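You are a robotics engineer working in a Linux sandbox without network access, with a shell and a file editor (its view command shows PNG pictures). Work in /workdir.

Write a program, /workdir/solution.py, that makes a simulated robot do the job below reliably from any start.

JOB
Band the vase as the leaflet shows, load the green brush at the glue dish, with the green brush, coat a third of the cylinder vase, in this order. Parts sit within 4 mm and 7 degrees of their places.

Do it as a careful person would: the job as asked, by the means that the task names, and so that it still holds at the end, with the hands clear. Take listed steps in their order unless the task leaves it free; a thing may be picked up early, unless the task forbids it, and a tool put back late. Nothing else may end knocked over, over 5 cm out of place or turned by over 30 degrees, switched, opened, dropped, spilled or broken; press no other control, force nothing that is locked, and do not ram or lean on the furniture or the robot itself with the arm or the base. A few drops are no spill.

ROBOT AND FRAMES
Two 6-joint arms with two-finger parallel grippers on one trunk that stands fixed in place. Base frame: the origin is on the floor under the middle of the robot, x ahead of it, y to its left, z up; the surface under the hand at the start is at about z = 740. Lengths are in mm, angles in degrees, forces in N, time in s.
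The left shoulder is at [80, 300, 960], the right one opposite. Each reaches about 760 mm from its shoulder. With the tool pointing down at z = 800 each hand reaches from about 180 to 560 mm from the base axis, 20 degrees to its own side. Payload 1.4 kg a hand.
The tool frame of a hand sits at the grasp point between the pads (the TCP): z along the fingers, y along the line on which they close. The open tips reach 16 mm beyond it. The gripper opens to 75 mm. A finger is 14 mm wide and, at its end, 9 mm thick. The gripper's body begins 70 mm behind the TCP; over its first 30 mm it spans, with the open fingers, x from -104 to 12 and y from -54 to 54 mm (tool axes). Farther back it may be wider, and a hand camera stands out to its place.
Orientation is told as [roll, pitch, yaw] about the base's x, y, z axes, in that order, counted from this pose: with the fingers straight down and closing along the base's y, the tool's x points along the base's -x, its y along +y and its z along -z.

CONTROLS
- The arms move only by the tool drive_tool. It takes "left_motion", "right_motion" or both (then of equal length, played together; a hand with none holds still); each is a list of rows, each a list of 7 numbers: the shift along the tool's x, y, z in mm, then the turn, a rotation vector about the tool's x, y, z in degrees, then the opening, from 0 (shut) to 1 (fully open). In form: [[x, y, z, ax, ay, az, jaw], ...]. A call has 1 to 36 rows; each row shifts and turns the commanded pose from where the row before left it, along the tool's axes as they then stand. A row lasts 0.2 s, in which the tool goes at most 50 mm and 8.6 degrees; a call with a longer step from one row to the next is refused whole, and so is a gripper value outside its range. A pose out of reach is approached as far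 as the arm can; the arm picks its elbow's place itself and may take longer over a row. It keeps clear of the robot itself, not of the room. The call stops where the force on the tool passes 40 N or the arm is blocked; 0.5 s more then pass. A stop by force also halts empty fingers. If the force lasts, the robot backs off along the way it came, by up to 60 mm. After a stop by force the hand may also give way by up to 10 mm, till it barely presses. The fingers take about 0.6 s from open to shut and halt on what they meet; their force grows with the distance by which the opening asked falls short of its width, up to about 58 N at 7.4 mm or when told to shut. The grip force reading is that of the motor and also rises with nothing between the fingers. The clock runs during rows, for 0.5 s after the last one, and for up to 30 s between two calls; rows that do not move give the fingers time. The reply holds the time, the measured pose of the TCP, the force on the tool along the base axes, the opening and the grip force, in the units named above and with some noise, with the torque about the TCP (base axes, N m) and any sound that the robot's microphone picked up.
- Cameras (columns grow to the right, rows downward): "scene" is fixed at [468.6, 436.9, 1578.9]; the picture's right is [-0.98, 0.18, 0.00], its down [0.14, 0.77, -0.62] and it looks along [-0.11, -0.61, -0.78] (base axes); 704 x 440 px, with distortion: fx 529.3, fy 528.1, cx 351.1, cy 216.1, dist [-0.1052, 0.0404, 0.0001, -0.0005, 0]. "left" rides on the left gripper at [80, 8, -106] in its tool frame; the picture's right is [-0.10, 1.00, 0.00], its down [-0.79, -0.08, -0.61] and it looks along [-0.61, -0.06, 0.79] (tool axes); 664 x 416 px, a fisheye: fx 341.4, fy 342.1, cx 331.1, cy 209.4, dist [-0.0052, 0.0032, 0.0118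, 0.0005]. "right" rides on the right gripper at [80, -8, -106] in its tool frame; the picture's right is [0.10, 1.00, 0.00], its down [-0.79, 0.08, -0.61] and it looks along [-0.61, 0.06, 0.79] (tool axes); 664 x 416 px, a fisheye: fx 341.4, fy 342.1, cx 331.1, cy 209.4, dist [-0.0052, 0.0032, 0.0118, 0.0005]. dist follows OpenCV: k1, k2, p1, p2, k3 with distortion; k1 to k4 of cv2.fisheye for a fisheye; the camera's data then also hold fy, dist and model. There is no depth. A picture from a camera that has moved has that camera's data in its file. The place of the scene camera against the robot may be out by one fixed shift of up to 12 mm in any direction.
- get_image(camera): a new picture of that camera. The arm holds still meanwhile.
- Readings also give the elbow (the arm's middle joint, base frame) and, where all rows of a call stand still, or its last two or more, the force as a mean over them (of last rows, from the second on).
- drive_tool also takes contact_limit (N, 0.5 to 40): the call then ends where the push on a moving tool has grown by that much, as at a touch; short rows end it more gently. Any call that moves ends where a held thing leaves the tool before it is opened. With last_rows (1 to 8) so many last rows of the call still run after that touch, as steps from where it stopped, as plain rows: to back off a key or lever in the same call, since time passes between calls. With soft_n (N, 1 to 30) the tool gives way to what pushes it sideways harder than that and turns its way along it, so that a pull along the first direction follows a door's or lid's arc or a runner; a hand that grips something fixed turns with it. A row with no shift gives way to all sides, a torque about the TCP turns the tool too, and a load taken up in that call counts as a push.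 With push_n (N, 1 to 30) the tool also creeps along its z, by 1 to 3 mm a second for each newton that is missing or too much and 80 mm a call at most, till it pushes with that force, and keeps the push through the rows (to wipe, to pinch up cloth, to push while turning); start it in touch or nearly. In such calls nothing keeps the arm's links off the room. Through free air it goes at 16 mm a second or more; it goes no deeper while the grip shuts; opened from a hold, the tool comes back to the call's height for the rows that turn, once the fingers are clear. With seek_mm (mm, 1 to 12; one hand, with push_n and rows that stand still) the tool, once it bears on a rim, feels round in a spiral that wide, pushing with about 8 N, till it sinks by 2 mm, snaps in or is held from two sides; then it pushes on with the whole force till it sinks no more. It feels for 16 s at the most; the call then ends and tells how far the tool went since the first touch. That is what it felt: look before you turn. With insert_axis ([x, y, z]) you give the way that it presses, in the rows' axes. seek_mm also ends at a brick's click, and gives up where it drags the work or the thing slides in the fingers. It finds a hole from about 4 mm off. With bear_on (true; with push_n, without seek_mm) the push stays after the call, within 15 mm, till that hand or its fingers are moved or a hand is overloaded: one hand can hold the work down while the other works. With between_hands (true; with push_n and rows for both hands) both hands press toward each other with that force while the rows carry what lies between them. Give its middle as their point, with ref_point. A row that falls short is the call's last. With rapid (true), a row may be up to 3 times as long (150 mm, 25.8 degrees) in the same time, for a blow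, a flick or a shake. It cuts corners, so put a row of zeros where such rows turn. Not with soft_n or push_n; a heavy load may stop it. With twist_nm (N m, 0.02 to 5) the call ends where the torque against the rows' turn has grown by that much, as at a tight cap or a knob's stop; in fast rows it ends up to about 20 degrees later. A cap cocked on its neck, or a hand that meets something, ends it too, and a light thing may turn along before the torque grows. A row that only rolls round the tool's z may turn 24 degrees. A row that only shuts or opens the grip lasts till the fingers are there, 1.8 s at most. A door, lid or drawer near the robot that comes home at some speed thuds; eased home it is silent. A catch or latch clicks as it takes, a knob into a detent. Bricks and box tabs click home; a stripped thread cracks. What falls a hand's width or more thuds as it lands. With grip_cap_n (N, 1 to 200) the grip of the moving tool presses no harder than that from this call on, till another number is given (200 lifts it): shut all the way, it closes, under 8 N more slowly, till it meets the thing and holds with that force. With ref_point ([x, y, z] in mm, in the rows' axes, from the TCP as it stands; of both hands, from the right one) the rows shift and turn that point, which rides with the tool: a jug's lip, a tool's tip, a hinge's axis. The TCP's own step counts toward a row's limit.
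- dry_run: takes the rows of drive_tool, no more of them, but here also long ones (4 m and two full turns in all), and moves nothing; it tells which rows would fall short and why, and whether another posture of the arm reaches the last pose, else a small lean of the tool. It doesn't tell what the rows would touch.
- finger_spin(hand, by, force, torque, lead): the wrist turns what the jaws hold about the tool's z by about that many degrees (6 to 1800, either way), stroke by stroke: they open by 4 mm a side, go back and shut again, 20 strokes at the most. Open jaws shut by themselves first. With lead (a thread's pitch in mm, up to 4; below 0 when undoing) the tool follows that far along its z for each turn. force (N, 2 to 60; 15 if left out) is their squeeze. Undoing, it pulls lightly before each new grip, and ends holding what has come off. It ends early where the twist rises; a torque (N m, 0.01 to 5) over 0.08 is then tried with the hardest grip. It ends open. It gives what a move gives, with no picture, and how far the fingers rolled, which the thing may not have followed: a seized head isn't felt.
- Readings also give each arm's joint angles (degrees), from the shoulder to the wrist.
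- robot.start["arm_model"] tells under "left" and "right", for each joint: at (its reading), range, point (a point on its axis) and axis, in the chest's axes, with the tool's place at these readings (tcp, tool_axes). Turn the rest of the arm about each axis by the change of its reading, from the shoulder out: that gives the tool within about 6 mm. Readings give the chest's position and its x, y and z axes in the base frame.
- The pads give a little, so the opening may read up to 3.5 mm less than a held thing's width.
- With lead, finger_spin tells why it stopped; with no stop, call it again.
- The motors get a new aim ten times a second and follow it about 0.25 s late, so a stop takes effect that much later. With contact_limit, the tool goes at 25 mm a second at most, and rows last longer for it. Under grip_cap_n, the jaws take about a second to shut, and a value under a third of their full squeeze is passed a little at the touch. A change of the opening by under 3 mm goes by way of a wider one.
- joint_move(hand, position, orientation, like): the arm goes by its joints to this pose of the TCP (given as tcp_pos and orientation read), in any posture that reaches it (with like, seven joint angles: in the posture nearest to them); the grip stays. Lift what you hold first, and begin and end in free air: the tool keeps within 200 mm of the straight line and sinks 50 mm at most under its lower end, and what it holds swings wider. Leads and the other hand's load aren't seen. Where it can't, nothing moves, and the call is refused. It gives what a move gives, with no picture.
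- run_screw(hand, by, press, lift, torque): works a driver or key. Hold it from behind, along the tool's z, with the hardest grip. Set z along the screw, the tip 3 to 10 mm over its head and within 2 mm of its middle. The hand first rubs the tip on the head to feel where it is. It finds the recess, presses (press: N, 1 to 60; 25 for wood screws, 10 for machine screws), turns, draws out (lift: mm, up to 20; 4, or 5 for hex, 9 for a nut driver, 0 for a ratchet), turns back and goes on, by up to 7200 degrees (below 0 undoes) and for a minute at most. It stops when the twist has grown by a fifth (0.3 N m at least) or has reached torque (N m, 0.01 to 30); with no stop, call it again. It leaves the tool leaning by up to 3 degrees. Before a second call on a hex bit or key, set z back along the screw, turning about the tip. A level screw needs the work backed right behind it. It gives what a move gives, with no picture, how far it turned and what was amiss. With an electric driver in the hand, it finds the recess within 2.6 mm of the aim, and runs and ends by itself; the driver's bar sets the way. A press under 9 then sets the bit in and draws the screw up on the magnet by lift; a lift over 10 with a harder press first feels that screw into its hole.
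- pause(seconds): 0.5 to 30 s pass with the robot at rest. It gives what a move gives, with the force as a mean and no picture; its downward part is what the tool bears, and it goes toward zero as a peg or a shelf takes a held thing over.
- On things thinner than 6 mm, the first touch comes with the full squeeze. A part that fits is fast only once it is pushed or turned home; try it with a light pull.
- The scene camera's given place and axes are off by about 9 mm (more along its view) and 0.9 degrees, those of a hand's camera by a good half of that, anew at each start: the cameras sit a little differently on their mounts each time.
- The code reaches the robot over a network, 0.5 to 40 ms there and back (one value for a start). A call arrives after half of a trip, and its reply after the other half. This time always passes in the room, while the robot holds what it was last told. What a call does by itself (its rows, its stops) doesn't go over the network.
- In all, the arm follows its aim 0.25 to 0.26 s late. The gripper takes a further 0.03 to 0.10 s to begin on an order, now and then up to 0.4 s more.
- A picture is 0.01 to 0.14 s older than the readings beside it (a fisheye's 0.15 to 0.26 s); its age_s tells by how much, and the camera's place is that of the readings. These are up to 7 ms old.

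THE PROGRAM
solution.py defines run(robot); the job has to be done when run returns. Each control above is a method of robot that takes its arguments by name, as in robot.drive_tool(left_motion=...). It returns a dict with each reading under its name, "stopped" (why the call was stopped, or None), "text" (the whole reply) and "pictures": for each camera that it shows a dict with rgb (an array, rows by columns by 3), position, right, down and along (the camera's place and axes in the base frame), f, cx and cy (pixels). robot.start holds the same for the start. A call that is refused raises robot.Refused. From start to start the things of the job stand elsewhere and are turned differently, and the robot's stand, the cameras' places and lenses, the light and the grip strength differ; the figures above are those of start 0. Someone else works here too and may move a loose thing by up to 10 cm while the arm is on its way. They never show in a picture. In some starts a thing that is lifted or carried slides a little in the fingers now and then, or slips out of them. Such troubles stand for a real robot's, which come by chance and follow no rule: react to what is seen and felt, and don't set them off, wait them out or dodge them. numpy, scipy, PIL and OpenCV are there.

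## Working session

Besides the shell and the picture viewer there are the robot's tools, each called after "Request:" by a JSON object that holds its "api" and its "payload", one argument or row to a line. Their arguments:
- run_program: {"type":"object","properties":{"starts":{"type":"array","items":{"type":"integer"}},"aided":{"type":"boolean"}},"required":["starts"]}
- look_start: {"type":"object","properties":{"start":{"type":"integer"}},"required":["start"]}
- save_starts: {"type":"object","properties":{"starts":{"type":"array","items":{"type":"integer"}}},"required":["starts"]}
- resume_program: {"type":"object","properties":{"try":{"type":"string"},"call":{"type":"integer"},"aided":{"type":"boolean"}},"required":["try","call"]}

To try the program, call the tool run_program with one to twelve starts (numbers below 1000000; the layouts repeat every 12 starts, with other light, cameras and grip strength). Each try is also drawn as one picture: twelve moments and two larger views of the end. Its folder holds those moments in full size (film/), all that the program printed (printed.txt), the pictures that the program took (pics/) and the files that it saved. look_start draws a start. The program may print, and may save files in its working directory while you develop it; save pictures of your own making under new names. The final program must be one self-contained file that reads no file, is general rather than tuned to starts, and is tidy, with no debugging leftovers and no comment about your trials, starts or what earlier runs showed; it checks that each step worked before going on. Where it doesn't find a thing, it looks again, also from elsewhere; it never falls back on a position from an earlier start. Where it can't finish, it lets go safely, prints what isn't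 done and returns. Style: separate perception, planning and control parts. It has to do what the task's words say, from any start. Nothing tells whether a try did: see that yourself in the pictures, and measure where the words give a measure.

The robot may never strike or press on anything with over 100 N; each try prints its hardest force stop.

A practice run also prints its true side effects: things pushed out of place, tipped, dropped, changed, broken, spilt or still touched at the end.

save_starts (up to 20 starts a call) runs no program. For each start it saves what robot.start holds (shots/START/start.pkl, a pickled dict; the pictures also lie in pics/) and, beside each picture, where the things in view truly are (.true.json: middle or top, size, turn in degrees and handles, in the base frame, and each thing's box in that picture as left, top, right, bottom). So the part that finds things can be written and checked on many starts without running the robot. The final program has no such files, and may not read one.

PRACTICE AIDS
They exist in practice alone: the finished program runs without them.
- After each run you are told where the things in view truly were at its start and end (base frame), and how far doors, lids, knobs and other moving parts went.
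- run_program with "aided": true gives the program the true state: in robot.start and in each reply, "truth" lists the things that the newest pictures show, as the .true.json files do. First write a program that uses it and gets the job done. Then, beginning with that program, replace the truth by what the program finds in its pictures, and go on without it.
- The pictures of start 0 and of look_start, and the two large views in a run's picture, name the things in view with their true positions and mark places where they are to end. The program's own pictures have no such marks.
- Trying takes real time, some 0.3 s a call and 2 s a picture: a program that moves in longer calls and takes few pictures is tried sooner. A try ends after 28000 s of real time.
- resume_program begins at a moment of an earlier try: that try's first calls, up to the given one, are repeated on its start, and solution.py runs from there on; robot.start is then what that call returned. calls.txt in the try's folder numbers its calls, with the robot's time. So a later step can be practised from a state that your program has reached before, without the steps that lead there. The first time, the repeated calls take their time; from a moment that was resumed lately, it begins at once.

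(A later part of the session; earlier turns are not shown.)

```bash
cd /workdir; cat src/20_body.py src/30_view.py
```

```text
# ======================================================================================
# The robot's body
# ======================================================================================

HANDS = ("left", "right")
SIDE = {"left": 1, "right": -1}
OTHER = {"left": "right", "right": "left"}
FULL_OPENING = 75.0
FINGERS_DOWN = np.diag([-1.0, 1.0, -1.0])

UPPER_ARM, FOREARM, WRIST_LINK = 264.0, np.array([-60.0, 0.0, 245.0]), 73.8
WRIST_TO_TCP = np.array([44.2, 0.0, 166.5])
JOINT_AXES = np.array([Z, Y, Y, Y, X, Z])
JOINT_SKEWS = np.cross(np.eye(3), JOINT_AXES[:, None])
JOINT_ZERO = np.array([0, 0, 0, 0, 90.0, 0])
JOINT_LOW = np.array([-145.0, -85.0, 22.0, -85.0, 6.0, -115.0])
JOINT_HIGH = np.array([145.0, 115.0, 170.0, 86.0, 174.0, 115.0])
LINK_MASSES = np.array([0.0, 1.0, 0.9, 0.45, 0.35, 0.55])
LINK_CENTRES = np.array([(0, 0, 0, 1), (0, 0, 132, 1), (-50, 0, 130, 1), (20, 0, 50, 1), (0, 0, 30, 1), (0, 0, 70, 1)], float)


def tool_rotation(yaw, tilt=0.0, lean=0.0):
    """Fingers down with the camera behind them as seen along `yaw`, then tilted that way and leant to its left."""
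    return turn(yaw * Z) @ turn(-tilt * Y) @ turn(lean * X) @ FINGERS_DOWN


def read_pose(reply, hand):
    rotation = Rotation.from_euler("xyz", reply[hand + "_orientation"], degrees=True).as_matrix()
    return pose(rotation @ FINGERS_DOWN, reply[hand + "_tcp_pos"])


def link_frames(hand, joints):
    """Frames of the six joints and of the tool, for one posture or an array of them.

    Both arms count their angles as the right one does."""
    angles = (np.asarray(joints) - JOINT_ZERO)[..., None, None] * RAD
    frames = np.zeros(angles.shape[:-3] + (7, 4, 4)) + np.eye(4)
    frames[..., :6, :3, :3] += np.sin(angles) * JOINT_SKEWS + (1 - np.cos(angles)) * (JOINT_SKEWS @ JOINT_SKEWS)
    frames[..., :3, 3] = [(60, 300 * SIDE[hand], 960), 20 * X, UPPER_ARM * Z, FOREARM, WRIST_LINK * Z, 0 * Z, WRIST_TO_TCP]
    for link in range(1, 7):
        frames[..., link, :, :] = frames[..., link - 1, :, :] @ frames[..., link, :, :]
    return frames


def tool_pose(hand, joints):
    return link_frames(hand, joints)[..., 6, :, :]


def solve_joints(hand, tool, slack=0.0):
    """Joint angles that give a tool pose, or None where it is out of reach."""
    wrist = carry(tool, -WRIST_TO_TCP) - (60, 300 * SIDE[hand], 960)
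    swing = heading(wrist)
    rotation = turn(-swing * Z) @ tool[:3, :3]
    pitch = math.atan2(rotation[0, 2], rotation[2, 2]) % (2 * math.pi)
    out = math.hypot(wrist[0], wrist[1]) - 20 - WRIST_LINK * math.sin(pitch)
    up = wrist[2] - WRIST_LINK * math.cos(pitch)
    fore = math.hypot(FOREARM[0], FOREARM[2])
    cosine = (out ** 2 + up ** 2 - UPPER_ARM ** 2 - fore ** 2) / (2 * UPPER_ARM * fore)
    if abs(cosine) > 1:
        return None
    bend = math.acos(cosine)
    shoulder = math.atan2(out, up) - math.atan2(fore * math.sin(bend), UPPER_ARM + fore * cosine)
    elbow = bend + math.atan2(-FOREARM[0], FOREARM[2])
    sideways = math.asin(min(max(-rotation[1, 2], -1), 1))
    roll = math.atan2(rotation[1, 0], rotation[1, 1])
    joints = np.r_[swing, np.degrees([shoulder, elbow, pitch - shoulder - elbow, sideways, roll])] + JOINT_ZERO
    return joints if np.all(joints >= JOINT_LOW - slack) and np.all(joints <= JOINT_HIGH + slack) else None


def joint_margins(joints):
    return np.minimum(joints - JOINT_LOW, JOINT_HIGH - joints)


def joint_jacobian(frames, point):
    """Step of a frame at `point` on the tool per degree of each joint."""
    axes = np.einsum("jab,jb->ja", frames[:6, :3, :3], JOINT_AXES)
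    return np.r_[np.cross(axes, point - frames[:6, :3, 3]).T * RAD, axes.T]


def gravity_torques(frames):
    """The arm's own weight on each joint, in N m."""
    axes = np.einsum("...jab,jb->...ja", frames[..., :6, :3, :3], JOINT_AXES)
    centres = np.einsum("...jab,jb->...ja", frames[..., :6, :3, :], LINK_CENTRES)
    moments = np.cumsum((centres * LINK_MASSES[:, None])[..., ::-1, :], axis=-2)[..., ::-1, :]
    levers = moments - frames[..., :6, :3, 3] * np.cumsum(LINK_MASSES[::-1])[::-1, None]
    return -9.81e-3 * (axes[..., 0] * levers[..., 1] - axes[..., 1] * levers[..., 0])


def nominal_mount(hand):
    """The hand camera's pose in the tool frame."""
    side = SIDE[hand]
    axes = [[-0.0974 * side, 0.9952, 0], [-0.7871, -0.0769 * side, -0.612], [-0.6091, -0.0597 * side, 0.7908]]
    left, _, right = np.linalg.svd(np.transpose(axes))
    return pose(left @ right, (79.5, 7.75 * side, -107.1))


def box_points(xs, ys, zs):
    return np.array(list(itertools.product(xs, ys, zs)), float)


def gripper_hulls(hand, opening):
    """Convex pieces that cover the gripper as its own camera sees it, in the tool frame."""
    tip = [(7.5, 0, 15.5), (7.5, 2.2, 14.5), (-4, 0, 15.5), (-16.4, 0, 1.6)]
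    waist = [(7.5, 0, -12.7), (7.5, 6.8, -12.7), (-25.5, 0, -12.7)]
    root = [(7.5, 22.5, -50.5), (7.5, 26, -68), (7.5, 0, -68), (-62, 0, -68), (-62, 26, -68)]
    hulls = [(np.array(piece) + opening / 2 * Y) * [1, side, 1] for piece in (tip + waist, waist + root) for side in (-1, 1)]
    bar = box_points((0, 7.5), SIDE[hand] * (opening / 2 + np.linspace(-36, 26, 6)), (-64, -76))
    return hulls + [bar, box_points((-100, 1), np.linspace(-50, 50, 7), (-70.5, -100))]


def ball_row(a, b, count):
    """Balls (x, y, z, radius) evenly from one to another."""
    return np.linspace(a, b, count)


FINGER_CORNERS = np.vstack([box_points((-7, 7.5), (0, 9), [15.5]), box_points([-28], (0, 9), [6])])
FINGER_BALLS = np.vstack([ball_row((3, 4.5, 11, 4.5), (-3, 4.5, 11, 4.5), 2), ball_row((3, 4.5, 2, 4.5), (-24, 4.5, 2, 4.5), 4),
                          ball_row((3, 5, -12, 5), (-24, 5, -12, 5), 3), ball_row((0, 7, -28, 8), (-28, 7, -28, 8), 3),
                          ball_row((-4, 12, -46, 12), (-42, 12, -46, 12), 3), ball_row((-5, 14, -62, 13), (-70, 14, -62, 13), 4)])
PLATE_BALLS = np.c_[box_points((-90, -61, -32, -3), (-39, -13, 13, 39), [-82]), np.full(16, 16.0)]
HOUSING_BALLS = ball_row((-44, 0, -112, 34), (-44, 0, -166, 34), 3)
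ARM_BALLS = {1: ball_row((0, 0, 80, 50), (0, 0, 264, 55), 5),
             2: ball_row((-55, 0, 30, 45), (-60, 0, 245, 40), 6),
             3: np.array([(-35, 0, 35, 36), (-58, 0, 74, 38)], float)}


def finger_balls(opening):
    finger = FINGER_BALLS + [0, opening / 2, 0, 0]
    return np.vstack([finger, finger * [1, -1, 1, 1]])


def palm_balls(hand):
    camera = np.vstack([ball_row((5, 0, -126, 10), (62, 6 * SIDE[hand], -114, 10), 4), (85, 8 * SIDE[hand], -112, 20)])
    return np.vstack([PLATE_BALLS, HOUSING_BALLS, camera])


def hand_balls(hand, opening):
    """Balls that fill the gripper and its camera, in the tool frame."""
    return np.vstack([finger_balls(opening), palm_balls(hand)])


def carry_balls(frame, balls):
    return np.c_[carry(frame, balls[:, :3]), balls[:, 3]]


def backed_off(tool, distance):
    return tool @ pose(position=-distance * Z)


def body_balls(frames, on_tool):
    """The arm's balls and those on the tool in the base frame, for one posture's frames or an array of them."""
    placed = []
    for link, balls in [*ARM_BALLS.items(), (6, on_tool)]:
        centres = balls[:, :3] @ np.swapaxes(frames[..., link, :3, :3], -1, -2) + frames[..., link, None, :3, 3]
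        placed.append(np.concatenate([centres, np.broadcast_to(balls[:, 3:], centres.shape[:-1] + (1,))], axis=-1))
    return np.concatenate(placed, axis=-2)

# ======================================================================================
# Perception: pictures and outlines
# ======================================================================================

OPPONENT = np.array([[0.33, 0.45, 0.22], [-0.9, 0.0, 0.9], [-0.5, 1.0, -0.5]], np.float32)
ANY, BRIGHTER, BLUER, GREENER = np.zeros(3), X, Y, Z
PIXEL_SPREAD, CHANCE_SUPPORT = 1.0, 0.2


class View:
    """One picture, with its camera's lens and pose and the gradients that outlines are matched to."""

    def __init__(self, picture):
        left, _, right = np.linalg.svd(np.column_stack([picture["right"], picture["down"], picture["along"]]))
        self.given = pose(left @ right, picture["position"])
        self.pose, self.posture = self.given, None
        self.focal = np.array([picture["f"], picture.get("fy", picture["f"])])
        self.centre = np.array([picture["cx"], picture["cy"]])
        self.lens = np.r_[picture.get("dist", []), np.zeros(5)]
        self.fisheye = picture.get("model") == "fisheye"
        rgb = np.asarray(picture["rgb"], np.float32)
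        self.height, self.width = rgb.shape[:2]
        brightness = rgb.min(axis=2)
        low, high = np.percentile(brightness, [86, 98])
        bright = rgb[(brightness >= low) & (brightness <= high)]
        unclipped = bright[bright.max(axis=1) < 252]
        self.white = np.maximum(np.median(unclipped if len(unclipped) > 500 else bright, axis=0), 20)
        self.rgb = cv2.GaussianBlur(rgb / self.white, (0, 0), 0.5)
        self.colour = self.rgb @ OPPONENT.T
        self.colour[..., 1:] = cv2.GaussianBlur(self.colour[..., 1:], (0, 0), 0.9)
        gain = 1 / (8 * np.sqrt(np.maximum(cv2.blur(self.colour[..., 0], (7, 7)), 0.15)))[..., None]
        self.dx = cv2.Sobel(self.colour, cv2.CV_32F, 1, 0) * gain
        self.dy = cv2.Sobel(self.colour, cv2.CV_32F, 0, 1) * gain
        self.free = np.zeros((self.height, self.width), np.uint8)
        self.free[2:-2, 2:-2] = 1
        self.open_to = np.full((self.height, self.width), 9999, np.float32)

    @property
    def eye(self):
        return self.pose[:3, 3]

    def project(self, points):
        """Pixels of points in the base frame; points out of the lens's field go far outside."""
        p = local(self.pose, points)
        across = np.hypot(p[..., 0], p[..., 1]) + 1e-9
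        angle = np.arctan2(across, p[..., 2])
        k = self.lens
        if self.fisheye:
            a = np.minimum(angle, 1.35) ** 2
            plane = p[..., :2] * (angle * (1 + a * (k[0] + a * (k[1] + a * (k[2] + a * k[3])))) / across)[..., None]
        else:
            plane = p[..., :2] * (np.tan(np.minimum(angle, 1.1)) / across)[..., None]
            x, y = plane[..., 0], plane[..., 1]
            r = x * x + y * y
            skew = np.stack([2 * k[2] * x * y + k[3] * (r + 2 * x * x), k[2] * (r + 2 * y * y) + 2 * k[3] * x * y], -1)
            r = np.minimum(r, 1.0)
            plane = plane * (1 + r * (k[0] + r * (k[1] + r * k[4])))[..., None] + skew
        return plane * self.focal + self.centre

    def rays(self, pixels):
        """Unit directions, in the base frame, in which these pixels look."""
        plane = (np.asarray(pixels, float) - self.centre) / self.focal
        bent = np.linalg.norm(plane, axis=-1) + 1e-9
        true, k = bent, self.lens
        for _ in range(8):
            a = true * true
            true = bent / (1 + a * (k[0] + a * (k[1] + (a * (k[2] + a * k[3]) if self.fisheye else a * k[4]))))
        angle = true if self.fisheye else np.arctan(true)
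        ray = np.concatenate([plane * (np.sin(angle) / bent)[..., None], np.cos(angle)[..., None]], -1)
        return ray @ self.pose[:3, :3].T

    def on_level(self, pixels, z):
        rays = self.rays(pixels)
        return self.eye + rays * ((z - self.eye[2]) / np.minimum(rays[..., 2], -1e-3))[..., None]

    def sample(self, image, pixels, smooth=True):
        """Values of an image of this view at pixels of any shape; zero outside of it."""
        flat = np.asarray(pixels, np.float32).reshape(-1, 2)
        count = len(flat)
        grid = np.zeros((count // 1024 + 1, 1024, 2), np.float32)
        grid.reshape(-1, 2)[:count] = flat
        values = cv2.remap(image, grid, None, cv2.INTER_LINEAR if smooth else cv2.INTER_NEAREST)
        return values.reshape(grid.size // 2, -1)[:count].reshape(np.shape(pixels)[:-1] + image.shape[2:])

    def sees(self, points, pixels=None):
        pixels = self.project(points) if pixels is None else pixels
        offsets = points - self.eye
        return self.sample(self.open_to * self.free, pixels, smooth=False) ** 2 > dot(offsets, offsets)

    def hide(self, points, margin=2):
        """Mark what a convex body covers as not to be looked at."""
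        pixels = np.clip(self.project(points), -2000, 2000)
        hull = cv2.convexHull(np.round(pixels).astype(np.int32))
        cv2.fillConvexPoly(self.free, hull, 0)
        cv2.polylines(self.free, [hull], True, 0, 2 * margin + 1)

    def hide_behind_balls(self, balls):
        """Mark what lies behind some balls (x, y, z, radius) as not in sight."""
        seen = local(self.pose, balls[:, :3])
        distances = np.linalg.norm(seen, axis=1)
        radii = 1.15 * self.focal[0] * balls[:, 3] / (distances if self.fisheye else seen[:, 2]) + 1
        pixels = self.project(balls[:, :3])
        for k in np.argsort(-distances):
            if seen[k, 2] > balls[k, 3]:
                cv2.circle(self.open_to, np.round(pixels[k]).astype(int).tolist(), round(radii[k]), float(distances[k]), -1)

    def hide_behind_boxes(self, boxes):
        """Mark what lies behind some boxes as not in sight."""
        rays = self.rays(np.mgrid[1.5:self.width:4, 1.5:self.height:4].T)
        for box in boxes:
            origin, ways = local(box.frame, self.eye), rays @ box.frame[:3, :3] + 1e-9
            walls = np.array([-box.half - origin, box.half - origin])[:, None, None] / ways
            entering, leaving = walls.min(0).max(-1), walls.max(0).min(-1)
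            distances = np.where((entering > 0) & (entering < leaving), entering, 9999).astype(np.float32)
            self.open_to = np.minimum(self.open_to, cv2.resize(distances, self.free.shape[::-1], interpolation=cv2.INTER_NEAREST))

    def edge_strength(self, pixels, normals, change):
        """How much of an edge lies across the normals: of the given change of colour, or of any if that is zero."""
        dx, dy = self.sample(self.dx, pixels), self.sample(self.dy, pixels)
        nx, ny = normals[..., :1].astype(np.float32), normals[..., 1:].astype(np.float32)
        across, along = dx * nx + dy * ny, dy * nx - dx * ny
        any_change = np.sqrt(dot(across, across)) - 0.7 * np.sqrt(dot(along, along))
        this_change = dot(across, change) - 0.7 * np.abs(dot(along, change))
        strength = np.where(change.any(axis=-1), this_change, any_change)
        return np.maximum(strength, 0) * self.sample(self.free, pixels, smooth=False)


@dataclass
class Outline:
    """Points on a thing's visible edges, in its own frame.

    `change` is how the colour changes toward the side that `outward` points to, and `contrast` is
    the edge strength from which an edge counts as half sure."""
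    points: np.ndarray
    tangents: np.ndarray
    outward: np.ndarray
    change: np.ndarray
    contrast: np.ndarray

    @staticmethod
    def of(points, tangents, outward, change=ANY, contrast=0.015, keep=True):
        count = len(points)
        parts = [np.broadcast_to(v, (count, 3)) for v in (points, tangents, outward, change)]
        parts.append(np.broadcast_to(contrast, count))
        return Outline(*(part[np.broadcast_to(keep, count)] for part in parts))

    @staticmethod
    def line(a, b, count, outward, **style):
        share = (np.arange(count)[:, None] + 0.5) / count
        a, b = np.asarray(a, float), np.asarray(b, float)
        return Outline.of(a + (b - a) * share, unit(b - a), outward, **style)

    @staticmethod
    def join(outlines):
        return Outline(*(np.concatenate(parts) for parts in zip(*(vars(o).values() for o in outlines))))

    def only(self, keep):
        return Outline(*(part[keep] for part in vars(self).values()))

    def at(self, frame):
        rotation = frame[:3, :3].T
        return replace(self, points=carry(frame, self.points), tangents=self.tangents @ rotation, outward=self.outward @ rotation)

    def in_view(self, view, frame):
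        """The points' places, their pixels, and the picture's outward normals there."""
        points = carry(frame, self.points)
        pixels = view.project(points)
        along = unit(view.project(points + 0.5 * self.tangents @ frame[:3, :3].T) - pixels)
        normals = np.stack([along[:, 1], -along[:, 0]], axis=1)
        beyond = view.project(points + 0.5 * self.outward @ frame[:3, :3].T) - pixels
        return points, pixels, normals * np.where((beyond * normals).sum(1) < 0, -1, 1)[:, None]


@dataclass
class Match:
    """A pose fitted to pictures: `support` is the share of the seen outline that met an edge."""
    pose: np.ndarray
    support: float = 0.0
    seen: int = 0
    information: np.ndarray = field(default_factory=lambda: np.zeros((6, 6)))

    @property
    def evidence(self):
        """How many more outline points met an edge than would by chance; it ranks rival poses of one thing."""
        return (self.support - CHANCE_SUPPORT) * self.seen

    @property
    def merit(self):
        """How far the match stands out from chance."""
        return self.evidence / math.sqrt(self.seen + 1e-9)

    def outdoes(self, other):
        return self.evidence > 1.1 * max(other.evidence, 0) + 1.5

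    def covariance_at(self, point, prior):
        """How uncertain the fit leaves a point of the thing."""
        about = transport(self.pose[:3, 3], point)[:3]
        return about @ np.linalg.solve(np.eye(6) + prior @ self.information / PIXEL_SPREAD ** 2, prior) @ about.T


def edges_near(view, outline, frame, covariance, peaks=5):
    """For each outline point: its pixel shift per step of the frame, and the edges along its normal."""
    points, pixels, normals = outline.in_view(view, frame)
    slope = np.stack([((view.project(points + 0.2 * axis) - pixels) * normals).sum(1) for axis in (X, Y, Z)], 1) / 0.2
    jacobian = np.c_[slope, np.cross(points - frame[:3, 3], slope) * RAD]
    visible = view.sees(points, pixels)
    jacobian, pixels, normals, outline = jacobian[visible], pixels[visible], normals[visible], outline.only(visible)
    if not visible.any():
        return jacobian, np.zeros((0, peaks)), np.zeros((0, peaks))
    reach = np.clip(2.5 * np.sqrt(np.einsum("ni,ij,nj->n", jacobian, covariance, jacobian)) + 2, 3, 60)
    offsets = np.arange(-math.ceil(reach.max()), math.ceil(reach.max()) + 0.5)
    probes = pixels[:, None] + offsets[:, None] * normals[:, None]
    tangents = normals[:, None, ::-1] * [1, -1]
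    profile = sum(view.edge_strength(probes + side * tangents, normals[:, None], outline.change[:, None])
                  for side in (-1, 0, 1)) / 3
    before, here, after = profile[:, :-2], profile[:, 1:-1], profile[:, 2:]
    places = offsets[1:-1] + 0.5 * (before - after) / np.minimum(before - 2 * here + after, -1e-9)
    crest = (here >= before) & (here > after) & (np.abs(offsets[1:-1]) <= reach[:, None])
    sureness = crest * here ** 2 / (here ** 2 + outline.contrast[:, None] ** 2)
    best = np.argsort(-sureness, axis=1)[:, :peaks]
    sureness = np.take_along_axis(sureness, best, 1)
    return jacobian, np.where(sureness > 0, np.take_along_axis(places, best, 1), 0), sureness


def best_step(jacobian, places, sureness, mean, covariance, tries):
    """The step, near `mean`, that lays most outline points on edges. Also gives each point's weight."""
    precision = np.linalg.inv(covariance)
    draws = np.random.default_rng(0).standard_normal((tries, 6)) @ np.linalg.cholesky(covariance).T
    steps = np.vstack([np.zeros(6), mean, mean + draws])
    spread = float(np.sqrt(np.einsum("ni,ij,nj->n", jacobian, covariance, jacobian).mean()))
    widths = np.geomspace(max(spread / 3, 1.0) if tries else 1.0, 0.6, 7)
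    for width, kept in zip(widths, (60, 30, 15, 8, 4, 2, 1)):
        for _ in range(2):
            gaps = places - (steps @ jacobian.T)[..., None]
            votes = sureness * np.exp(-0.5 * np.minimum((gaps / width) ** 2, 40))
            pick = votes.argmax(2)[..., None]
            weights = np.take_along_axis(votes, pick, 2)[..., 0]
            cost = 0.5 * np.einsum("ki,ij,kj->k", steps - mean, precision, steps - mean)
            order = np.argsort(cost - weights.sum(1))[:kept]
            weights, aims = weights[order], places[np.arange(len(places)), pick[order, :, 0]]
            normal = np.einsum("kn,ni,nj->kij", weights / width ** 2, jacobian, jacobian, optimize=True) + precision
            right = (weights * aims / width ** 2) @ jacobian + precision @ mean
            steps = np.linalg.solve(normal, right[..., None])[..., 0]
    return steps[0], weights[0]


def align(views, shape, guess, spread, tries=300):
    """Fit a shape's pose to the edges in some views.

    shape(eye) gives the Outline as seen from a point in the shape's frame. spread is the guess's
    uncertainty: six standard deviations or their covariance."""
    covariance = np.diag(np.square(spread)) if np.ndim(spread) == 1 else spread
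    covariance = covariance + 1e-6 * np.eye(6)
    match = Match(guess)
    for scale, draws in ((1.0, tries), (0.1, tries // 3), (0.0, 0)):
        frame = match.pose
        found = [edges_near(v, shape(local(frame, v.eye)), frame, covariance * scale) for v in views]
        jacobian, places, sureness = (np.concatenate(part) for part in zip(*found))
        if len(jacobian) < 8:
            return Match(guess)
        step, weights = best_step(jacobian, places, sureness, difference(guess, frame), covariance, draws)
        match = Match(nudged(frame, step), float(weights.mean()), len(weights), (jacobian.T * weights) @ jacobian)
    return match



def spread_about(pivot, spread, frame):
    """Covariance of a frame that shifts and turns with these standard deviations in a pivot's frame."""
    about = transport(pivot[:3, 3], frame[:3, 3]) @ np.kron(np.eye(2), pivot[:3, :3])
    return about @ np.diag(np.square(spread)) @ about.T
```

```bash
cd /workdir; cat src/70_assembly.py src/65_hands.py
```

```text
# ======================================================================================
# The job: finding the things and putting the vase together
# ======================================================================================

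LAST_GAP, FIRST_DEPTH = 10.0, 12.0


class Builder(Worker):
    """Finds things, takes them and seats them."""

    def __init__(self, robot):
        super().__init__(robot)
        self.vain_searches = 0

    def begin(self):
        """Learn how the cameras sit, clear the view and find the board roughly."""
        pictures = self.robot.start["pictures"]
        for hand, arm in self.arms.items():
            self.calibration.find_mount(View(pictures[hand]), arm.posture)
        views = [self.view_of(picture, camera) for camera, picture in pictures.items()]
        for hand in HANDS:
            with contextlib.suppress(Setback):
                self.slide(hand, parking_pose(hand), 200)
        self.calibration.expect_board(views + [self.look("scene")])

    def locate(self):
        """Look around, round by round, until no thing is missing."""
        free = [hand for hand, arm in self.arms.items() if arm.held is None]
        views = [self.look(hand) for hand in HANDS if hand not in free]
        for looks in lookouts(self.calibration.board, self.scene.last_seen(self.missing()), free):
            for hand, point, distance, elevation in looks:
                if any(look[0] != hand for look in looks):
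                    self.park(OTHER[hand])
                views.append(self.look_at(hand, point, distance, elevation))
            self.park(hand)
            views = [view for view in views if view is not None] + [self.look("scene")]
            if not self.calibration.board_settled or sum(map(self.calibration.revise, views)) < 2:
                self.calibration.settle_board(views)
                for view in views:
                    self.calibration.revise(view)
            self.scene.find(views, self.missing())
            if not self.missing():
                self.vain_searches = 0
                return
        self.vain_searches += 1
        raise Setback("the " + " and the ".join(kind.name for kind in self.missing()) + " cannot be found")

    def confirm(self, views, kind, close_up=False):
        if not self.scene.confirm(views, kind, close_up):
            raise Setback(f"the {kind.name} is not where it was")

    def holder_of(self, kind):
        return next((hand for hand, arm in self.arms.items() if arm.held is kind), None)

    def close_on(self, kind, grasp, sight):
        """Come up to a thing and grip it. On the way, `sight` is given views from which to correct the thing's believed place."""
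        hand, arm = grasp.hand, self.arms[grasp.hand]

        def aim():
            return self.scene.places[kind] @ inverse(grasp.in_hand)

        arm.grasp = grasp
        arm.grip(grasp.opening)
        self.go(hand, backed_off(aim(), grasp.stand_off))
        sight(self.look(hand))
        self.slide(hand, backed_off(aim(), 0.55 * grasp.stand_off), 60)
        sight(self.look(hand))
        self.reach(hand, aim())
        arm.grip(0)
        place = self.scene.lift(kind)
        if not grasp.holds_at(arm.opening):
            raise Setback(f"the fingers have not closed on the {kind.name}")
        arm.held, arm.in_hand = kind, squared(kind, inverse(self.tool(hand)) @ place, grasp)

    def take(self, kind, grasp):
        """Grip a thing and lift it. A part that slides far through the fingers is let down again."""
        hand, arm = grasp.hand, self.arms[grasp.hand]
        self.close_on(kind, grasp, lambda view: self.confirm([view], kind))
        gripped, place = arm.in_hand, self.tool(hand) @ arm.in_hand
        self.slide(hand, shifted(self.tool(hand), LIFT * Z), free=False)
        self.check_grip(hand)
        if kind.radius and slip_between(gripped, arm.in_hand)[0] > 15:
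            self.slide(hand, shifted(place, -2 * Z) @ inverse(arm.in_hand), 25, free=False)
            self.release(hand)
            self.withdraw(hand, grasp.stand_off)
            raise Setback(f"the {kind.name} has slid through the fingers")

    def check_grip(self, hand, view=None, must_see=True):
        """Feel that a thing is still held, and see how it sits in the fingers."""
        arm = self.arms[hand]
        if not arm.grasp.holds_at(arm.opening):
            raise Setback(f"the {arm.held.name} has slipped out of the fingers")
        in_hand = self.scene.in_hand([view or self.look(hand, learn=False)], arm.held, self.tool(hand), arm.in_hand, arm.grasp.spread)
        if in_hand is not None:
            arm.in_hand = in_hand
        elif must_see:
            raise Setback(f"the {arm.held.name} does not sit in the fingers as it should")

    def release(self, hand):
        """Open the fingers, and believe the thing to stay where it is."""
        arm = self.arms[hand]
        self.scene.places[arm.held] = self.tool(hand) @ arm.in_hand
        arm.held = None
        arm.grip(arm.grasp.opening)

    def fetch(self, kind):
        """Take a part so that it can be seated, after moving it first if it lies too awkwardly."""
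        for moved in (False, True):
            self.park_both()
            grasp = plan_grasp(self.scene, kind, self.scene.places[kind], clasps(kind), self.empty_space)
            if grasp is not None:
                return self.take(kind, grasp)
            if not moved:
                self.move(kind)
        raise Setback(f"no hand can take the {kind.name}")

    def move(self, kind):
        """Stand a round thing on a better place."""
        self.park_both()
        plan = plan_move(self.scene, kind, self.empty_space)
        if plan is None:
            raise Setback(f"no hand can move the {kind.name} to a better place")
        grasp, site = plan
        self.take(kind, grasp)
        self.set_down(grasp.hand, [site])

    def set_down(self, hand, sites):
        """Stand a held round thing on the first of some level places that will do."""
        arm = self.arms[hand]
        kind, space = arm.held, self.empty_space(hand, opening=arm.grasp.opening)
        for site in sites:
            effort, spin = best_arrival(space, kind, arm.in_hand, site, 0)
            if effort < math.inf:
                break
        else:
            raise Setback(f"the {kind.name} cannot be set down")
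        self.park(OTHER[hand])
        self.go(hand, shifted(spun(site, spin), hover_of(kind) * Z) @ inverse(arm.in_hand))
        self.check_grip(hand, must_see=False)
        self.slide(hand, shifted(spun(site, spin), -3 * Z) @ inverse(arm.in_hand), 25, free=False)
        self.release(hand)
        self.scene.places[kind] = self.scene.levelled(self.scene.places[kind])
        self.withdraw(hand, 80)
        self.confirm([self.look(hand)], kind)

    def watch(self, hand, point, tools):
        """Have a hand look at a point from the side, out of the way of some poses of the other hand."""
        space, other = self.space(hand), self.space(OTHER[hand])
        busy = [replace(space, other_arm=other.balls_at(joints)) for joints in map(other.joints_for, tools) if joints is not None]
        aside = (joints for joints in viewpoints(space, point, 230, 20) if all(each.clearance(joints) > 32 for each in busy))
        if not self.try_go(hand, aside):
            raise Setback(f"the {hand} hand finds no place to watch from")
        return self.look(hand)

    def line_up(self, hand, approach, aside):
        """Bring a held part square over its seat, or as far aside of it as asked. Gives its foot and the gap that is left."""
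        doubt = 4.0
        for _ in range(8):
            measured = approach.measure({camera: self.look(camera, learn=False) for camera in HANDS}, self.tool(hand), doubt)
            if measured is None:
                raise Setback(f"the {approach.kind.name} and its seat are not both to be seen")
            (offset, lean), doubt = measured, 2.0
            self.arms[hand].in_hand = approach.seen[hand][0]
            part = self.tool(hand) @ self.arms[hand].in_hand
            foot, gap = part[:3, 3], -offset[2]
            downward = self.descent(hand, foot)[1]
            miss = offset + aside - gap * downward
            if length(lean) > 2.0 or length(miss) > 4.0 or not 4 < gap < 18:
                self.slide(hand, nudged(part, np.r_[offset + aside - LAST_GAP * downward, lean]) @ inverse(part) @ self.tool(hand), 25)
            elif length(miss) > approach.seat.slack:
                self.nudge(hand, foot, miss, 0.6 * approach.seat.slack)
            else:
                break
        return foot, gap

    def insert(self, hand, approach):
        """Lower a part into the mouth of its seat, trying a little to each side if it stands on the rim. Gives its depth."""
        outward = direction(bearing_from(hand, self.tool(hand)[:3, 3]))
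        for aside in (0 * Z, 0 * Z, outward, -outward, np.cross(Z, outward), np.cross(outward, Z)):
            foot, gap = self.line_up(hand, approach, aside * approach.seat.slack)
            travel = self.lower(hand, foot, gap + FIRST_DEPTH)
            if travel > gap + 5.5:
                return travel - gap
            self.lower(hand, foot - travel * Z, -LAST_GAP)
        raise Setback(f"the {approach.kind.name} does not go into its seat")

    def seat(self, kind):
        """Put a part on its base, under the eyes of both hands."""
        if self.holder_of(kind) is None:
            self.fetch(kind)
        hand, seat = self.holder_of(kind), SEATS[kind]
        arm, watcher = self.arms[hand], OTHER[hand]
        mouth, depth = seat_of(self.scene, kind, arm.in_hand)
        effort, spin = best_arrival(self.empty_space(hand, [VASE]), kind, arm.in_hand, mouth, depth)
        if effort == math.inf:
            self.set_down(hand, free_sites(self.scene, kind, mouth)[:30:3])
            raise Setback(f"the {kind.name} cannot be brought to its seat in this grip")

        def tool_at(height):
            return spun(self.scene.places[seat.base], spin) @ pose(position=(seat.mouth + height) * Z) @ inverse(arm.in_hand)

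        planned = arm.in_hand
        self.park(watcher)
        self.go(hand, tool_at(hover_of(kind)))
        self.check_grip(hand)
        if np.any(slip_between(planned, arm.in_hand) > (8, 6)):
            raise Setback(f"the {kind.name} has shifted in the fingers")
        self.confirm([self.watch(watcher, mouth[:3, 3], [tool_at(-depth), backed_off(tool_at(-depth), 80)])], seat.base)
        entered = self.insert(hand, Approach(self.scene, kind, arm.in_hand))
        home = depth + (2 if depth >= seat.mouth - seat.rest else 0)
        self.slide(hand, shifted(self.tool(hand), (entered - home) * mouth[:3, 2]), 30, free=False)
        self.release(hand)
        self.withdraw(hand, 85)
        views = [self.look(hand), self.look_at(watcher, carry(self.scene.places[seat.base], (seat.rest + 15) * Z), 240, 25)]
        if not self.scene.check_seat([view for view in views if view], kind):
            raise Setback(f"the {kind.name} does not sit in its place")

# ======================================================================================
# Control: both arms and the cameras
# ======================================================================================

class Worker:
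    """Looks, and moves the arms through the scene."""

    def __init__(self, robot):
        self.robot, self.scene = robot, Scene()
        self.calibration = self.scene.calibration
        listeners = []
        self.arms = {hand: Arm(robot, hand, listeners) for hand in HANDS}

    def tool(self, hand):
        return self.calibration.tool(self.arms[hand].posture)

    def missing(self):
        held = [arm.held for arm in self.arms.values()]
        return [kind for kind in KINDS if kind not in self.scene.places and kind not in held]

    def on_tool(self, hand):
        arm = self.arms[hand]
        held = [] if arm.held is None else [carry_balls(arm.in_hand, arm.held.balls)]
        return np.vstack([hand_balls(hand, arm.opening), *held])

    def space(self, hand, without=()):
        other = OTHER[hand]
        other_arm = body_balls(self.calibration.frames(other, self.arms[other].joints), self.on_tool(other))
        solids = self.scene.solids(without) + self.scene.unexplored(self.missing())
        return Space(self.calibration, hand, self.on_tool(hand), self.scene.ground(), solids, other_arm, self.arms[hand].shunned)

    def empty_space(self, hand, without=(), opening=FULL_OPENING):
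        """The room for a hand that is open and empty, once the other one is parked."""
        other = OTHER[hand]
        parked = body_balls(link_frames(other, solve_joints(other, parking_pose(other))), hand_balls(other, FULL_OPENING))
        return replace(self.space(hand, without), on_tool=hand_balls(hand, opening), other_arm=parked)

    def view_of(self, picture, camera):
        """A picture, placed as well as is known, with the robot's own body marked in it."""
        view = View(picture)
        view.posture = self.arms[camera].posture if camera in HANDS else None
        view.pose = self.calibration.camera(view)[0]
        for hand, arm in self.arms.items():
            if hand == camera:
                for hull in gripper_hulls(hand, arm.opening):
                    view.hide(carry(self.tool(hand), hull))
            else:
                view.hide_behind_balls(body_balls(self.calibration.frames(hand, arm.joints), hand_balls(hand, arm.opening)))
        view.hide_behind_boxes([solid for solid in TRUNK if not solid.round])
        return view

    def look(self, camera, learn=True):
        """A new view. What it shows of the board improves the calibration, unless that is to hold still."""
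        view = self.view_of(self.robot.get_image(camera=camera)["pictures"][camera], camera)
        if learn and self.calibration.board_settled:
            self.calibration.learn(view)
        return view

    def try_go(self, hand, postures):
        """Go to the first of some postures to which there is a clear way."""
        space = self.space(hand)
        for joints in itertools.islice(postures, 5):
            path = None if joints is None else space.route(self.arms[hand].angles, joints)
            if path is not None:
                self.arms[hand].follow(path)
                return True
        return False

    def go(self, hand, tool):
        if not self.try_go(hand, [self.calibration.joints_for(hand, tool, slack=1.5)]):
            raise Setback(f"there is no clear way for the {hand} hand")

    def slide(self, hand, tool, speed=50.0, free=True):
        """Move the tool in a straight line, to one pose or through several."""
        path, space = [self.arms[hand].angles], self.space(hand)
        for corner in np.reshape(tool, (-1, 4, 4)):
            leg = space.line(path[-1], corner, 3)
            if leg is None:
                raise Setback(f"the {hand} hand cannot reach that far")
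            path.extend(leg[1:])
        self.arms[hand].follow(np.array(path), speed, free)

    def reach(self, hand, tool):
        """Slide to a pose, and once more if the joints have stuck short of it."""
        for speed, free, good_enough in ((40, True, 3.2), (20, False, 9.0)):
            self.slide(hand, tool, speed, free)
            if length(difference(self.tool(hand), tool)[:3]) < good_enough:
                return
        raise Setback(f"something holds the {hand} hand back")

    def withdraw(self, hand, distance):
        """Draw a hand back along its fingers, as far as it can up to a distance."""
        space, arm = self.space(hand), self.arms[hand]
        for share in (1.0, 0.7, 0.4):
            path = space.line(arm.angles, backed_off(self.tool(hand), share * distance))
            if path is not None and space.clearance(path[-1]) > min(space.clearance(path[0]), 5):
                return arm.follow(path, 80)

    def back_out(self, hand):
        """Take a hand that is near something straight away from it. A part may be on its seat, so it only goes up."""
        space, arm, tool = self.space(hand), self.arms[hand], self.tool(hand)
        gap = space.clearance(arm.angles)
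        ways = [Z] if arm.held in (PEDESTAL, *SEATS) else [-tool[:3, 2], Z]
        for way, distance in itertools.product(ways, (90, 130, 50)):
            path = space.line(arm.angles, shifted(tool, distance * way))
            if gap < 20 and path is not None and space.clearance(path[-1]) > max(gap + 3, -5 if arm.held else -math.inf):
                return arm.follow(path, 70)

    def is_parked(self, hand):
        return length(difference(self.tool(hand), parking_pose(hand))[:3]) < 25

    def park(self, hand):
        if not self.is_parked(hand):
            self.go(hand, parking_pose(hand))

    def park_both(self):
        """Park the hands in whichever order leaves them a way."""
        with contextlib.suppress(Setback):
            self.park("left")
        self.park("right")
        self.park("left")

    def look_at(self, hand, point, distance, elevation):
        """A view of a point from about this distance and height, or None where the hand cannot get one."""
        return self.look(hand) if self.try_go(hand, viewpoints(self.space(hand), point, distance, elevation)) else None

    def descent(self, hand, point):
        """How a point on the tool moves per degree of each joint, and per mm that the shoulder alone lowers it."""
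        slopes = joint_jacobian(self.calibration.frames(hand, self.arms[hand].joints), point)[:3]
        return slopes, slopes[:, SHOULDER] / -slopes[2, SHOULDER]

    def nudge(self, hand, point, shift, within):
        """Shift a point on the tool sideways, by tenths of a mm, counted across the way that it will descend."""
        arm = self.arms[hand]
        on_tool, goal = local(self.tool(hand), point), point + shift
        slopes, downward = self.descent(hand, point)
        across = np.c_[np.eye(2), downward[:2]]
        pairs = ([3, 4], [2, 4], [3, 0], [2, 0])
        joints = next((pair for pair in pairs if np.linalg.svd(across @ slopes[:, pair])[1][-1] > 1.3), pairs[-1])
        trim = np.zeros(2)
        for _ in range(3):
            miss = across @ (goal - carry(self.tool(hand), on_tool))
            if length(miss) < within:
                break
            angles = arm.angles[joints] + np.linalg.solve(across @ slopes[:, joints], miss)
            arm.wiggle(joints, angles + trim)
            trim += 0.6 * (angles - arm.angles[joints])

    def lower(self, hand, point, distance):
        """Lower a point on the tool by the shoulder alone, till it is there or meets something. Tells how far it went."""
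        on_tool, travel = local(self.tool(hand), point), 0.0
        for _ in range(3):
            self.arms[hand].turn_shoulder((travel - distance) / self.descent(hand, point)[0][2, SHOULDER])
            before, travel = travel, point[2] - carry(self.tool(hand), on_tool)[2]
            if (distance - travel) * np.sign(distance) < 3 or abs(travel - before) < 1.5:
                break
        return travel
```

```bash
cd /workdir; cat src/80_coating.py src/90_run.py
```

```text
# ======================================================================================
# The job: working with the brush
# ======================================================================================

PASSING_SPREAD = {HELPER: (0.5, 3.0, 4.0, 1.2, 4.0, 1.2), PAINTER: (4.0, 4.0, 4.0, 1.5, 3.0, 1.5)}
SIDE_VIEW_SPREAD = (3.0, 0.3, 5.0, 0.3, 4.0, 1.0)
STROKES_PER_DIP, MOST_SWEEPS = 10, 3
MOST_REGRIPS = 4
SHARE_PER_LOAD, SHARE_WANTED = 0.27, 0.37
LEAST_USED_PER_STROKE, MOST_USED_PER_STROKE = 0.045, 0.13
TINT_OF_GLUE, FADING_PER_LOAD, FADING_WHEN_SPENT = 0.55, 0.172, 0.25


class Coat:
    """How far the coating has come. Glue does not show on the glass, so its share is reckoned from how the bristles fade."""

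    def __init__(self):
        self.share, self.sweeps, self.harder = 0.0, 0, 0.0
        self.to_do, self.unreckoned = [], []
        self.strokes_left, self.dipped = 0, False
        self.dry = self.full = self.spent = None

    @property
    def finished(self):
        return self.share > SHARE_WANTED or (self.sweeps >= MOST_SWEEPS and not self.to_do and not self.unreckoned)

    def refill(self, tint):
        """Note the bristles' tint after a dip. Tells whether they have taken up glue."""
        self.dipped = False
        if tint < (self.dry + TINT_OF_GLUE if None in (self.spent, self.full) else (self.spent + self.full) / 2 - 0.03):
            return False
        self.full, self.strokes_left = tint, STROKES_PER_DIP
        return True

    def forget_tints(self):
        """The next tint cannot be compared with the earlier ones, so the strokes since the last dip count as little as they may."""
        self.share += LEAST_USED_PER_STROKE * len(self.unreckoned) * SHARE_PER_LOAD * (self.sweeps == 1)
        self.full, self.spent, self.unreckoned, self.strokes_left = None, None, [], 0

    def reckon(self, tint):
        """Count the glue that has gone since the last dip. Stripes that cannot have got their part are to be brushed again."""
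        if self.full is None:
            return
        fading = (self.full - tint) / (self.full - self.dry)
        used = float(np.clip(fading / FADING_PER_LOAD, 0, min(MOST_USED_PER_STROKE * len(self.unreckoned), 1)))
        self.share += used * SHARE_PER_LOAD
        if fading > FADING_WHEN_SPENT:
            self.to_do = self.unreckoned[-3:] + self.to_do
        elif self.sweeps == 1 and self.harder < 4 and used < 0.04 * (len(self.unreckoned) - 2):
            self.to_do, self.harder = self.unreckoned + self.to_do, self.harder + 2.5
        self.spent, self.unreckoned = tint, []


class Painter(Builder):
    """Takes the brush, loads it, coats the vase and puts the brush back."""

    def __init__(self, robot):
        super().__init__(robot)
        self.coat, self.dip_height, self.regrips = Coat(), 2.0, 0
        self.brush_home = self.showing = self.examined_opening = None

    def has_pen_grip(self):
        return self.holder_of(BRUSH) == PAINTER and self.arms[PAINTER].grasp.for_painting

    def ready_to_paint(self):
        arm = self.arms[PAINTER]
        return self.has_pen_grip() and (sits_as_pen(arm.in_hand, arm.opening) or self.regrips >= MOST_REGRIPS)

    def pick_up_brush(self):
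        """Take the brush across its handle, if possible so that the helper can pass it on."""
        self.park_both()
        middle = self.scene.places[BRUSH][:3, 3]
        view = self.look_at(min(HANDS, key=lambda hand: reach_from(hand, middle)), middle, 250, 60)
        self.confirm([view or self.look("scene")], BRUSH)
        place = self.scene.places[BRUSH]
        self.brush_home = place if self.brush_home is None else self.brush_home
        grasps = cross_grasps(self.scene, HELPER, place, self.empty_space)
        passable = (grasp for grasp in grasps if plan_handover(grasp, pen_grasps(), self.empty_space))
        grasp = next(itertools.chain(passable, grasps), None) or next(iter(cross_grasps(self.scene, PAINTER, place, self.empty_space)), None)
        if grasp is None:
            raise Setback("no hand can take the brush")
        self.park(OTHER[grasp.hand])
        self.take(BRUSH, grasp)

    def lay_brush(self, places):
        hand = self.holder_of(BRUSH)
        arm = self.arms[hand]
        brush = plan_laying(self.empty_space(hand, opening=arm.grasp.opening), arm.in_hand, arm.grasp.opening, places)
        if brush is None:
            raise Setback("there is no place for the brush")
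        self.park(OTHER[hand])
        self.go(hand, laying_pose(arm.in_hand, shifted(brush, LIFT * Z)))
        self.check_grip(hand, self.look(hand), must_see=False)
        self.slide(hand, laying_pose(arm.in_hand, shifted(brush, -1 * Z)), 30, free=False)
        self.release(hand)
        self.withdraw(hand, 70)
        self.confirm([self.look(hand)], BRUSH)

    def expect_brush(self, grasp, brush):
        """Believe the brush to be held out at a pose, where a grasp must still have room."""
        space, aim = self.space(grasp.hand, [BRUSH]), brush @ inverse(grasp.in_hand)
        for joints in (space.joints_for(tool, 3) for tool in (aim, backed_off(aim, grasp.stand_off))):
            if joints is None or space.gaps(joints)[0] < 13:
                raise Setback("the brush has shifted in the fingers")
        self.scene.places[BRUSH] = brush

    def sight_brush(self, grasp, view):
        """See the brush from the hand that is about to take it over, which can tell best whether it has swung in the other's fingers."""
        giver = OTHER[grasp.hand]
        arm, tool = self.arms[giver], self.tool(giver)
        brush = self.scene.offered(view, tool, PASSING_SPREAD[giver])
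        if brush is None:
            raise Setback("the brush is not to be seen")
        swing = difference(brush, tool @ arm.in_hand)[3:] @ tool[:3, 1]
        if abs(swing) > 12:
            arm.in_hand = pose(turn(swing * Y)) @ arm.in_hand
            raise Setback("the brush has swung round in the fingers")
        self.expect_brush(grasp, brush)

    def hand_over(self, giver, grasps):
        """Pass the brush to the other hand, which takes it in one of these grasps. Tells whether there was a way to do so."""
        arm = self.arms[giver]
        plan = plan_handover(replace(arm.grasp, in_hand=arm.in_hand), grasps, self.empty_space)
        if plan is None:
            return False
        frame, grasp = plan
        self.park(grasp.hand)
        self.go(giver, frame @ inverse(arm.in_hand))
        self.check_grip(giver)
        brush = self.tool(giver) @ arm.in_hand
        if not grasp.for_painting:
            grasp = replace(grasp, in_hand=grasp.in_hand @ inverse(unrolled(brush, frame[:3, 2])) @ brush)
        self.expect_brush(grasp, brush)
        self.close_on(BRUSH, grasp, lambda view: self.sight_brush(grasp, view))
        arm.held = None
        arm.grip(arm.grasp.opening)
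        self.withdraw(giver, arm.grasp.stand_off + 15)
        self.park(giver)
        self.check_grip(grasp.hand)
        return True

    def pass_to_helper(self, places):
        """Give the brush to the helper, if it can take it so that it could lay it on one of the first of some places."""
        for place in places[:7]:
            if self.hand_over(PAINTER, cross_grasps(self.scene, HELPER, place, self.empty_space, CENTRED, 3)):
                return

    def take_brush(self):
        """Bring the brush into the painter's grasp, by way of the helper's."""
        self.examined_opening, self.coat.strokes_left = None, 0
        if self.has_pen_grip():
            self.regrips += 1
            self.pass_to_helper(brush_places(self.scene))
        elif self.holder_of(BRUSH) is None:
            self.coat.forget_tints()
            self.pick_up_brush()
        if self.holder_of(BRUSH) != HELPER or not self.hand_over(HELPER, pen_grasps()):
            self.lay_brush(brush_places(self.scene))
            raise Setback("the brush had to be laid down to be taken in another way")

    def put_brush_back(self):
        """Lay the brush where it was first found, or else as near to there as can be."""
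        places = brush_places(self.scene, self.brush_home)
        if self.has_pen_grip() and len(self.arms[PAINTER].shunned) < 5:
            self.pass_to_helper(places)
        self.lay_brush(places)

    def tip(self, tool):
        return tool @ tip_frame(self.arms[PAINTER].in_hand)

    def grip_is_known(self):
        """Whether the brush sticks out as far as it was seen to. Its own hand's camera cannot tell, but its tapered handle does."""
        return self.examined_opening is not None and abs(self.arms[PAINTER].opening - self.examined_opening) < 1

    def examine(self):
        """Show the brush to the helper's camera, which sees from the side how it sits in the fingers. Gives the bristles' tint.

        Tints are compared, so the same view is used again for as long as it serves."""
        arm = self.arms[PAINTER]
        self.park(HELPER)
        if self.showing is None:
            self.coat.forget_tints()
        showing, self.showing = self.showing or plan_showing(self.space(PAINTER), self.space(HELPER), arm.in_hand), None
        if showing is None:
            raise Setback("the brush cannot be shown to the other hand")
        self.go(PAINTER, showing[0] @ inverse(tip_frame(arm.in_hand)))
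        self.check_grip(PAINTER)
        if not self.try_go(HELPER, showing[1:]):
            raise Setback(f"there is no clear way for the {HELPER} hand")
        seen = self.scene.from_aside(self.look(HELPER), arm.posture, BRUSH, arm.in_hand, SIDE_VIEW_SPREAD)
        tint = None if seen is None else bristle_tint(seen[0], self.tool(PAINTER) @ seen[1])
        if tint is None:
            raise Setback("the bristles are not to be seen")
        arm.in_hand, self.showing, self.examined_opening = seen[1], showing, arm.opening
        self.coat.dry = tint if self.coat.dry is None else self.coat.dry
        self.park(HELPER)
        self.check_grip(PAINTER)
        return tint

    def reckon(self):
        self.coat.reckon(self.examine())

    def check_load(self):
        """See that the brush has taken up glue. It goes deeper next time if it has not."""
        if not self.coat.refill(self.examine()):
            self.dip_height = max(self.dip_height - 3, -6)
            raise Setback("the brush has not taken up glue")

    def dip(self):
        """Lower the bristles nearly to the floor of the dish. They go less deep next time if they have pushed it along."""
        arm = self.arms[PAINTER]
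        tip = plan_dip(self.space(PAINTER), arm.in_hand, self.scene.places[DISH])
        if tip is None:
            raise Setback("the brush cannot reach into the dish")

        def tool_at(height):
            return shifted(self.scene.places[DISH] @ tip, height * Z) @ inverse(tip_frame(arm.in_hand))

        self.go(PAINTER, tool_at(ABOVE_DISH))
        view = self.look(PAINTER)
        self.confirm([view], DISH)
        self.check_grip(PAINTER, view)
        before = self.scene.places[DISH]
        for height in (DISH_HEIGHT + 6, 17):
            self.slide(PAINTER, tool_at(height), 40)
        self.slide(PAINTER, tool_at(self.dip_height), 40, free=False)
        arm.wait(5)
        self.coat.dipped = True
        self.slide(PAINTER, tool_at(ABOVE_DISH), 50, free=False)
        if not self.scene.confirm([self.look(PAINTER)], DISH) or length(difference(self.scene.places[DISH], before)[:2]) > 3:
            self.dip_height = min(self.dip_height + 2, 5)

    def press_at(self, stroke, height, way_in):
        """Slide the tip to a height on the vase and press it on, till it has pushed the glass away or is held back by it."""
        vase = self.scene.places[VASE]
        for harder in (0, 3):
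            aim = stroke.pressing(self.arms[PAINTER].in_hand, vase, height, self.coat.harder + harder)
            self.slide(PAINTER, [*way_in, aim], 40, free=False)
            aimed, reached = (length(local(vase, self.tip(tool)[:3, 3])[:2]) for tool in (aim, self.tool(PAINTER)))
            if reached < VASE.radius - 1.5 or reached > aimed + 6:
                return
            way_in = []

    def brush_stripe(self):
        """Brush the next stripe from top to bottom. Every other sweep round the vase runs between the stripes of the one before."""
        arm, coat = self.arms[PAINTER], self.coat
        if not coat.to_do:
            coat.to_do = plan_sweep(self.space(PAINTER), arm.in_hand, self.scene.places[VASE], coat.sweeps % 2 * STRIPE / 2)
            coat.sweeps += 1
            if not coat.to_do:
                raise Setback("the brush cannot reach the vase")
        stroke = plan_stroke(self.space(PAINTER), arm.in_hand, self.scene.places[VASE], coat.to_do.pop(0))

        def way_out(height):
            return stroke.way_out(arm.in_hand, self.scene.places[VASE], height)

        if stroke.effort < math.inf:
            self.go(PAINTER, way_out(STROKE_TOP)[-1])
            view = self.look(PAINTER, learn=False)
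            self.confirm([view], VASE, close_up=True)
            self.check_grip(PAINTER, view)
        if stroke.effort < math.inf and self.ready_to_paint():
            coat.unreckoned.append(stroke.azimuth)
            coat.strokes_left -= 1
            self.press_at(stroke, STROKE_TOP, way_out(STROKE_TOP)[:1])
            self.press_at(stroke, STROKE_BOTTOM, [])
            self.slide(PAINTER, way_out(STROKE_BOTTOM), 70, free=False)
        if not coat.to_do:
            coat.strokes_left = 0


# ======================================================================================
# The job: its steps in their order
# ======================================================================================

MOST_SETBACKS, MOST_VAIN_SEARCHES = 20, 3


class Job(Painter):
    def __init__(self, robot):
        super().__init__(robot)
        self.inspected, self.setbacks = False, 0

    def steps(self):
        """Each step's name, whether it is done, and what does it."""
        scene, coat, tower = self.scene, self.coat, self.scene.tower()
        standing = VASE in tower or PEDESTAL in tower and is_good_site(scene, scene.places[PEDESTAL])
        yield "find the things", not self.missing(), self.locate
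        yield "stand the pedestal within reach", standing, lambda: self.build(self.move, PEDESTAL)
        for kind in SEATS:
            yield f"seat the {kind.name}", kind in tower, lambda kind=kind: self.build(self.seat, kind)
        yield "take the brush", coat.finished or self.ready_to_paint(), self.take_brush
        yield "see how much glue has gone on", coat.strokes_left > 0 or not coat.unreckoned, self.reckon
        yield "see that the brush has taken up glue", coat.finished or not coat.dipped, self.check_load
        yield "see how the brush sits in the fingers", coat.finished or self.grip_is_known(), self.examine
        yield "load the brush", coat.finished or coat.strokes_left > 0, self.dip
        yield "coat a third of the vase", coat.finished, self.brush_stripe
        yield "put the brush back", self.holder_of(BRUSH) is None, self.put_brush_back
        yield "check the banded vase", self.inspected, self.inspect

    def build(self, action, kind):
        """Do a step of the assembly, which needs free hands."""
        self.inspected = False
        self.put_away(keep=kind if kind is not PEDESTAL else None)
        action(kind)

    def put_away(self, keep=None):
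        for hand, arm in self.arms.items():
            if arm.held is BRUSH:
                self.put_brush_back()
            elif arm.held not in (None, keep):
                self.set_down(hand, free_sites(self.scene, arm.held, self.tool(hand))[:30:3])

    def inspect(self):
        """See that the vase and its bands still sit as they should."""
        self.park_both()
        views = [self.look_at(HELPER, VASE.middle(self.scene.places[VASE]), 280, 25) or self.look("scene")]
        self.confirm(views, PEDESTAL)
        for kind in (WIDE_BAND, LIPPED_BAND):
            if not self.scene.check_seat(views, kind):
                raise Setback(f"the {kind.name} does not sit in its place")
        self.inspected = True

    def recover(self):
        """After a setback: note what has left the fingers, and get the hands clear."""
        for hand, arm in self.arms.items():
            arm.shunned.append(arm.goal)
            with contextlib.suppress(Setback):
                arm.wait()
            if arm.held is not None and not arm.grasp.holds_at(arm.opening):
                self.scene.lose(arm.held, self.tool(hand) @ arm.in_hand)
                arm.held = None
            self.scene.places.pop(arm.held, None)
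        for hand, arm in self.arms.items():
            with contextlib.suppress(Setback):
                if arm.held is None and arm.jaw == 0:
                    arm.grip(arm.grasp.opening)
                self.back_out(hand)

    def attempt(self, name, action):
        """Do a step and tell whether it has worked."""
        try:
            action()
        except Setback as setback:
            print(f"Setback in '{name}': {setback}.")
            self.setbacks += 1
            self.recover()
            return False
        return True

    def work(self):
        """Do the first step that is not done, again and again. After three setbacks in a row, what is held is taken afresh."""
        while self.setbacks < MOST_SETBACKS and self.vain_searches < MOST_VAIN_SEARCHES:
            name, action = next(((name, action) for name, done, action in self.steps() if not done), (None, None))
            if action is None:
                break
            if not self.attempt(name, action):
                if len(self.arms[PAINTER].shunned) % 3 == 0:
                    self.attempt("free the hands", self.put_away)
            elif action != self.locate:
                for arm in self.arms.values():
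                    arm.shunned.clear()
        self.finish()

    def finish(self):
        """Let go of what is still held, get the hands clear and say how the job stands."""
        undone = [name for name, done, _ in self.steps() if not done]
        for name, action in (("free the hands", self.put_away), ("get the hands clear", self.park_both)):
            if not any(self.attempt(name, action) for _ in range(6)):
                undone.append(name)
        if not undone and self.coat.share < 1 / 3:
            undone.append("coat a third of the vase")
        print("Not done: " + "; ".join(undone) + "." if undone else "The vase is banded and coated, and the brush is back.")
        print(f"By the glue that has left the bristles, about {self.coat.share:.0%} of the vase is coated.")


def run(robot):
    job = Job(robot)
    job.begin()
    job.work()
```

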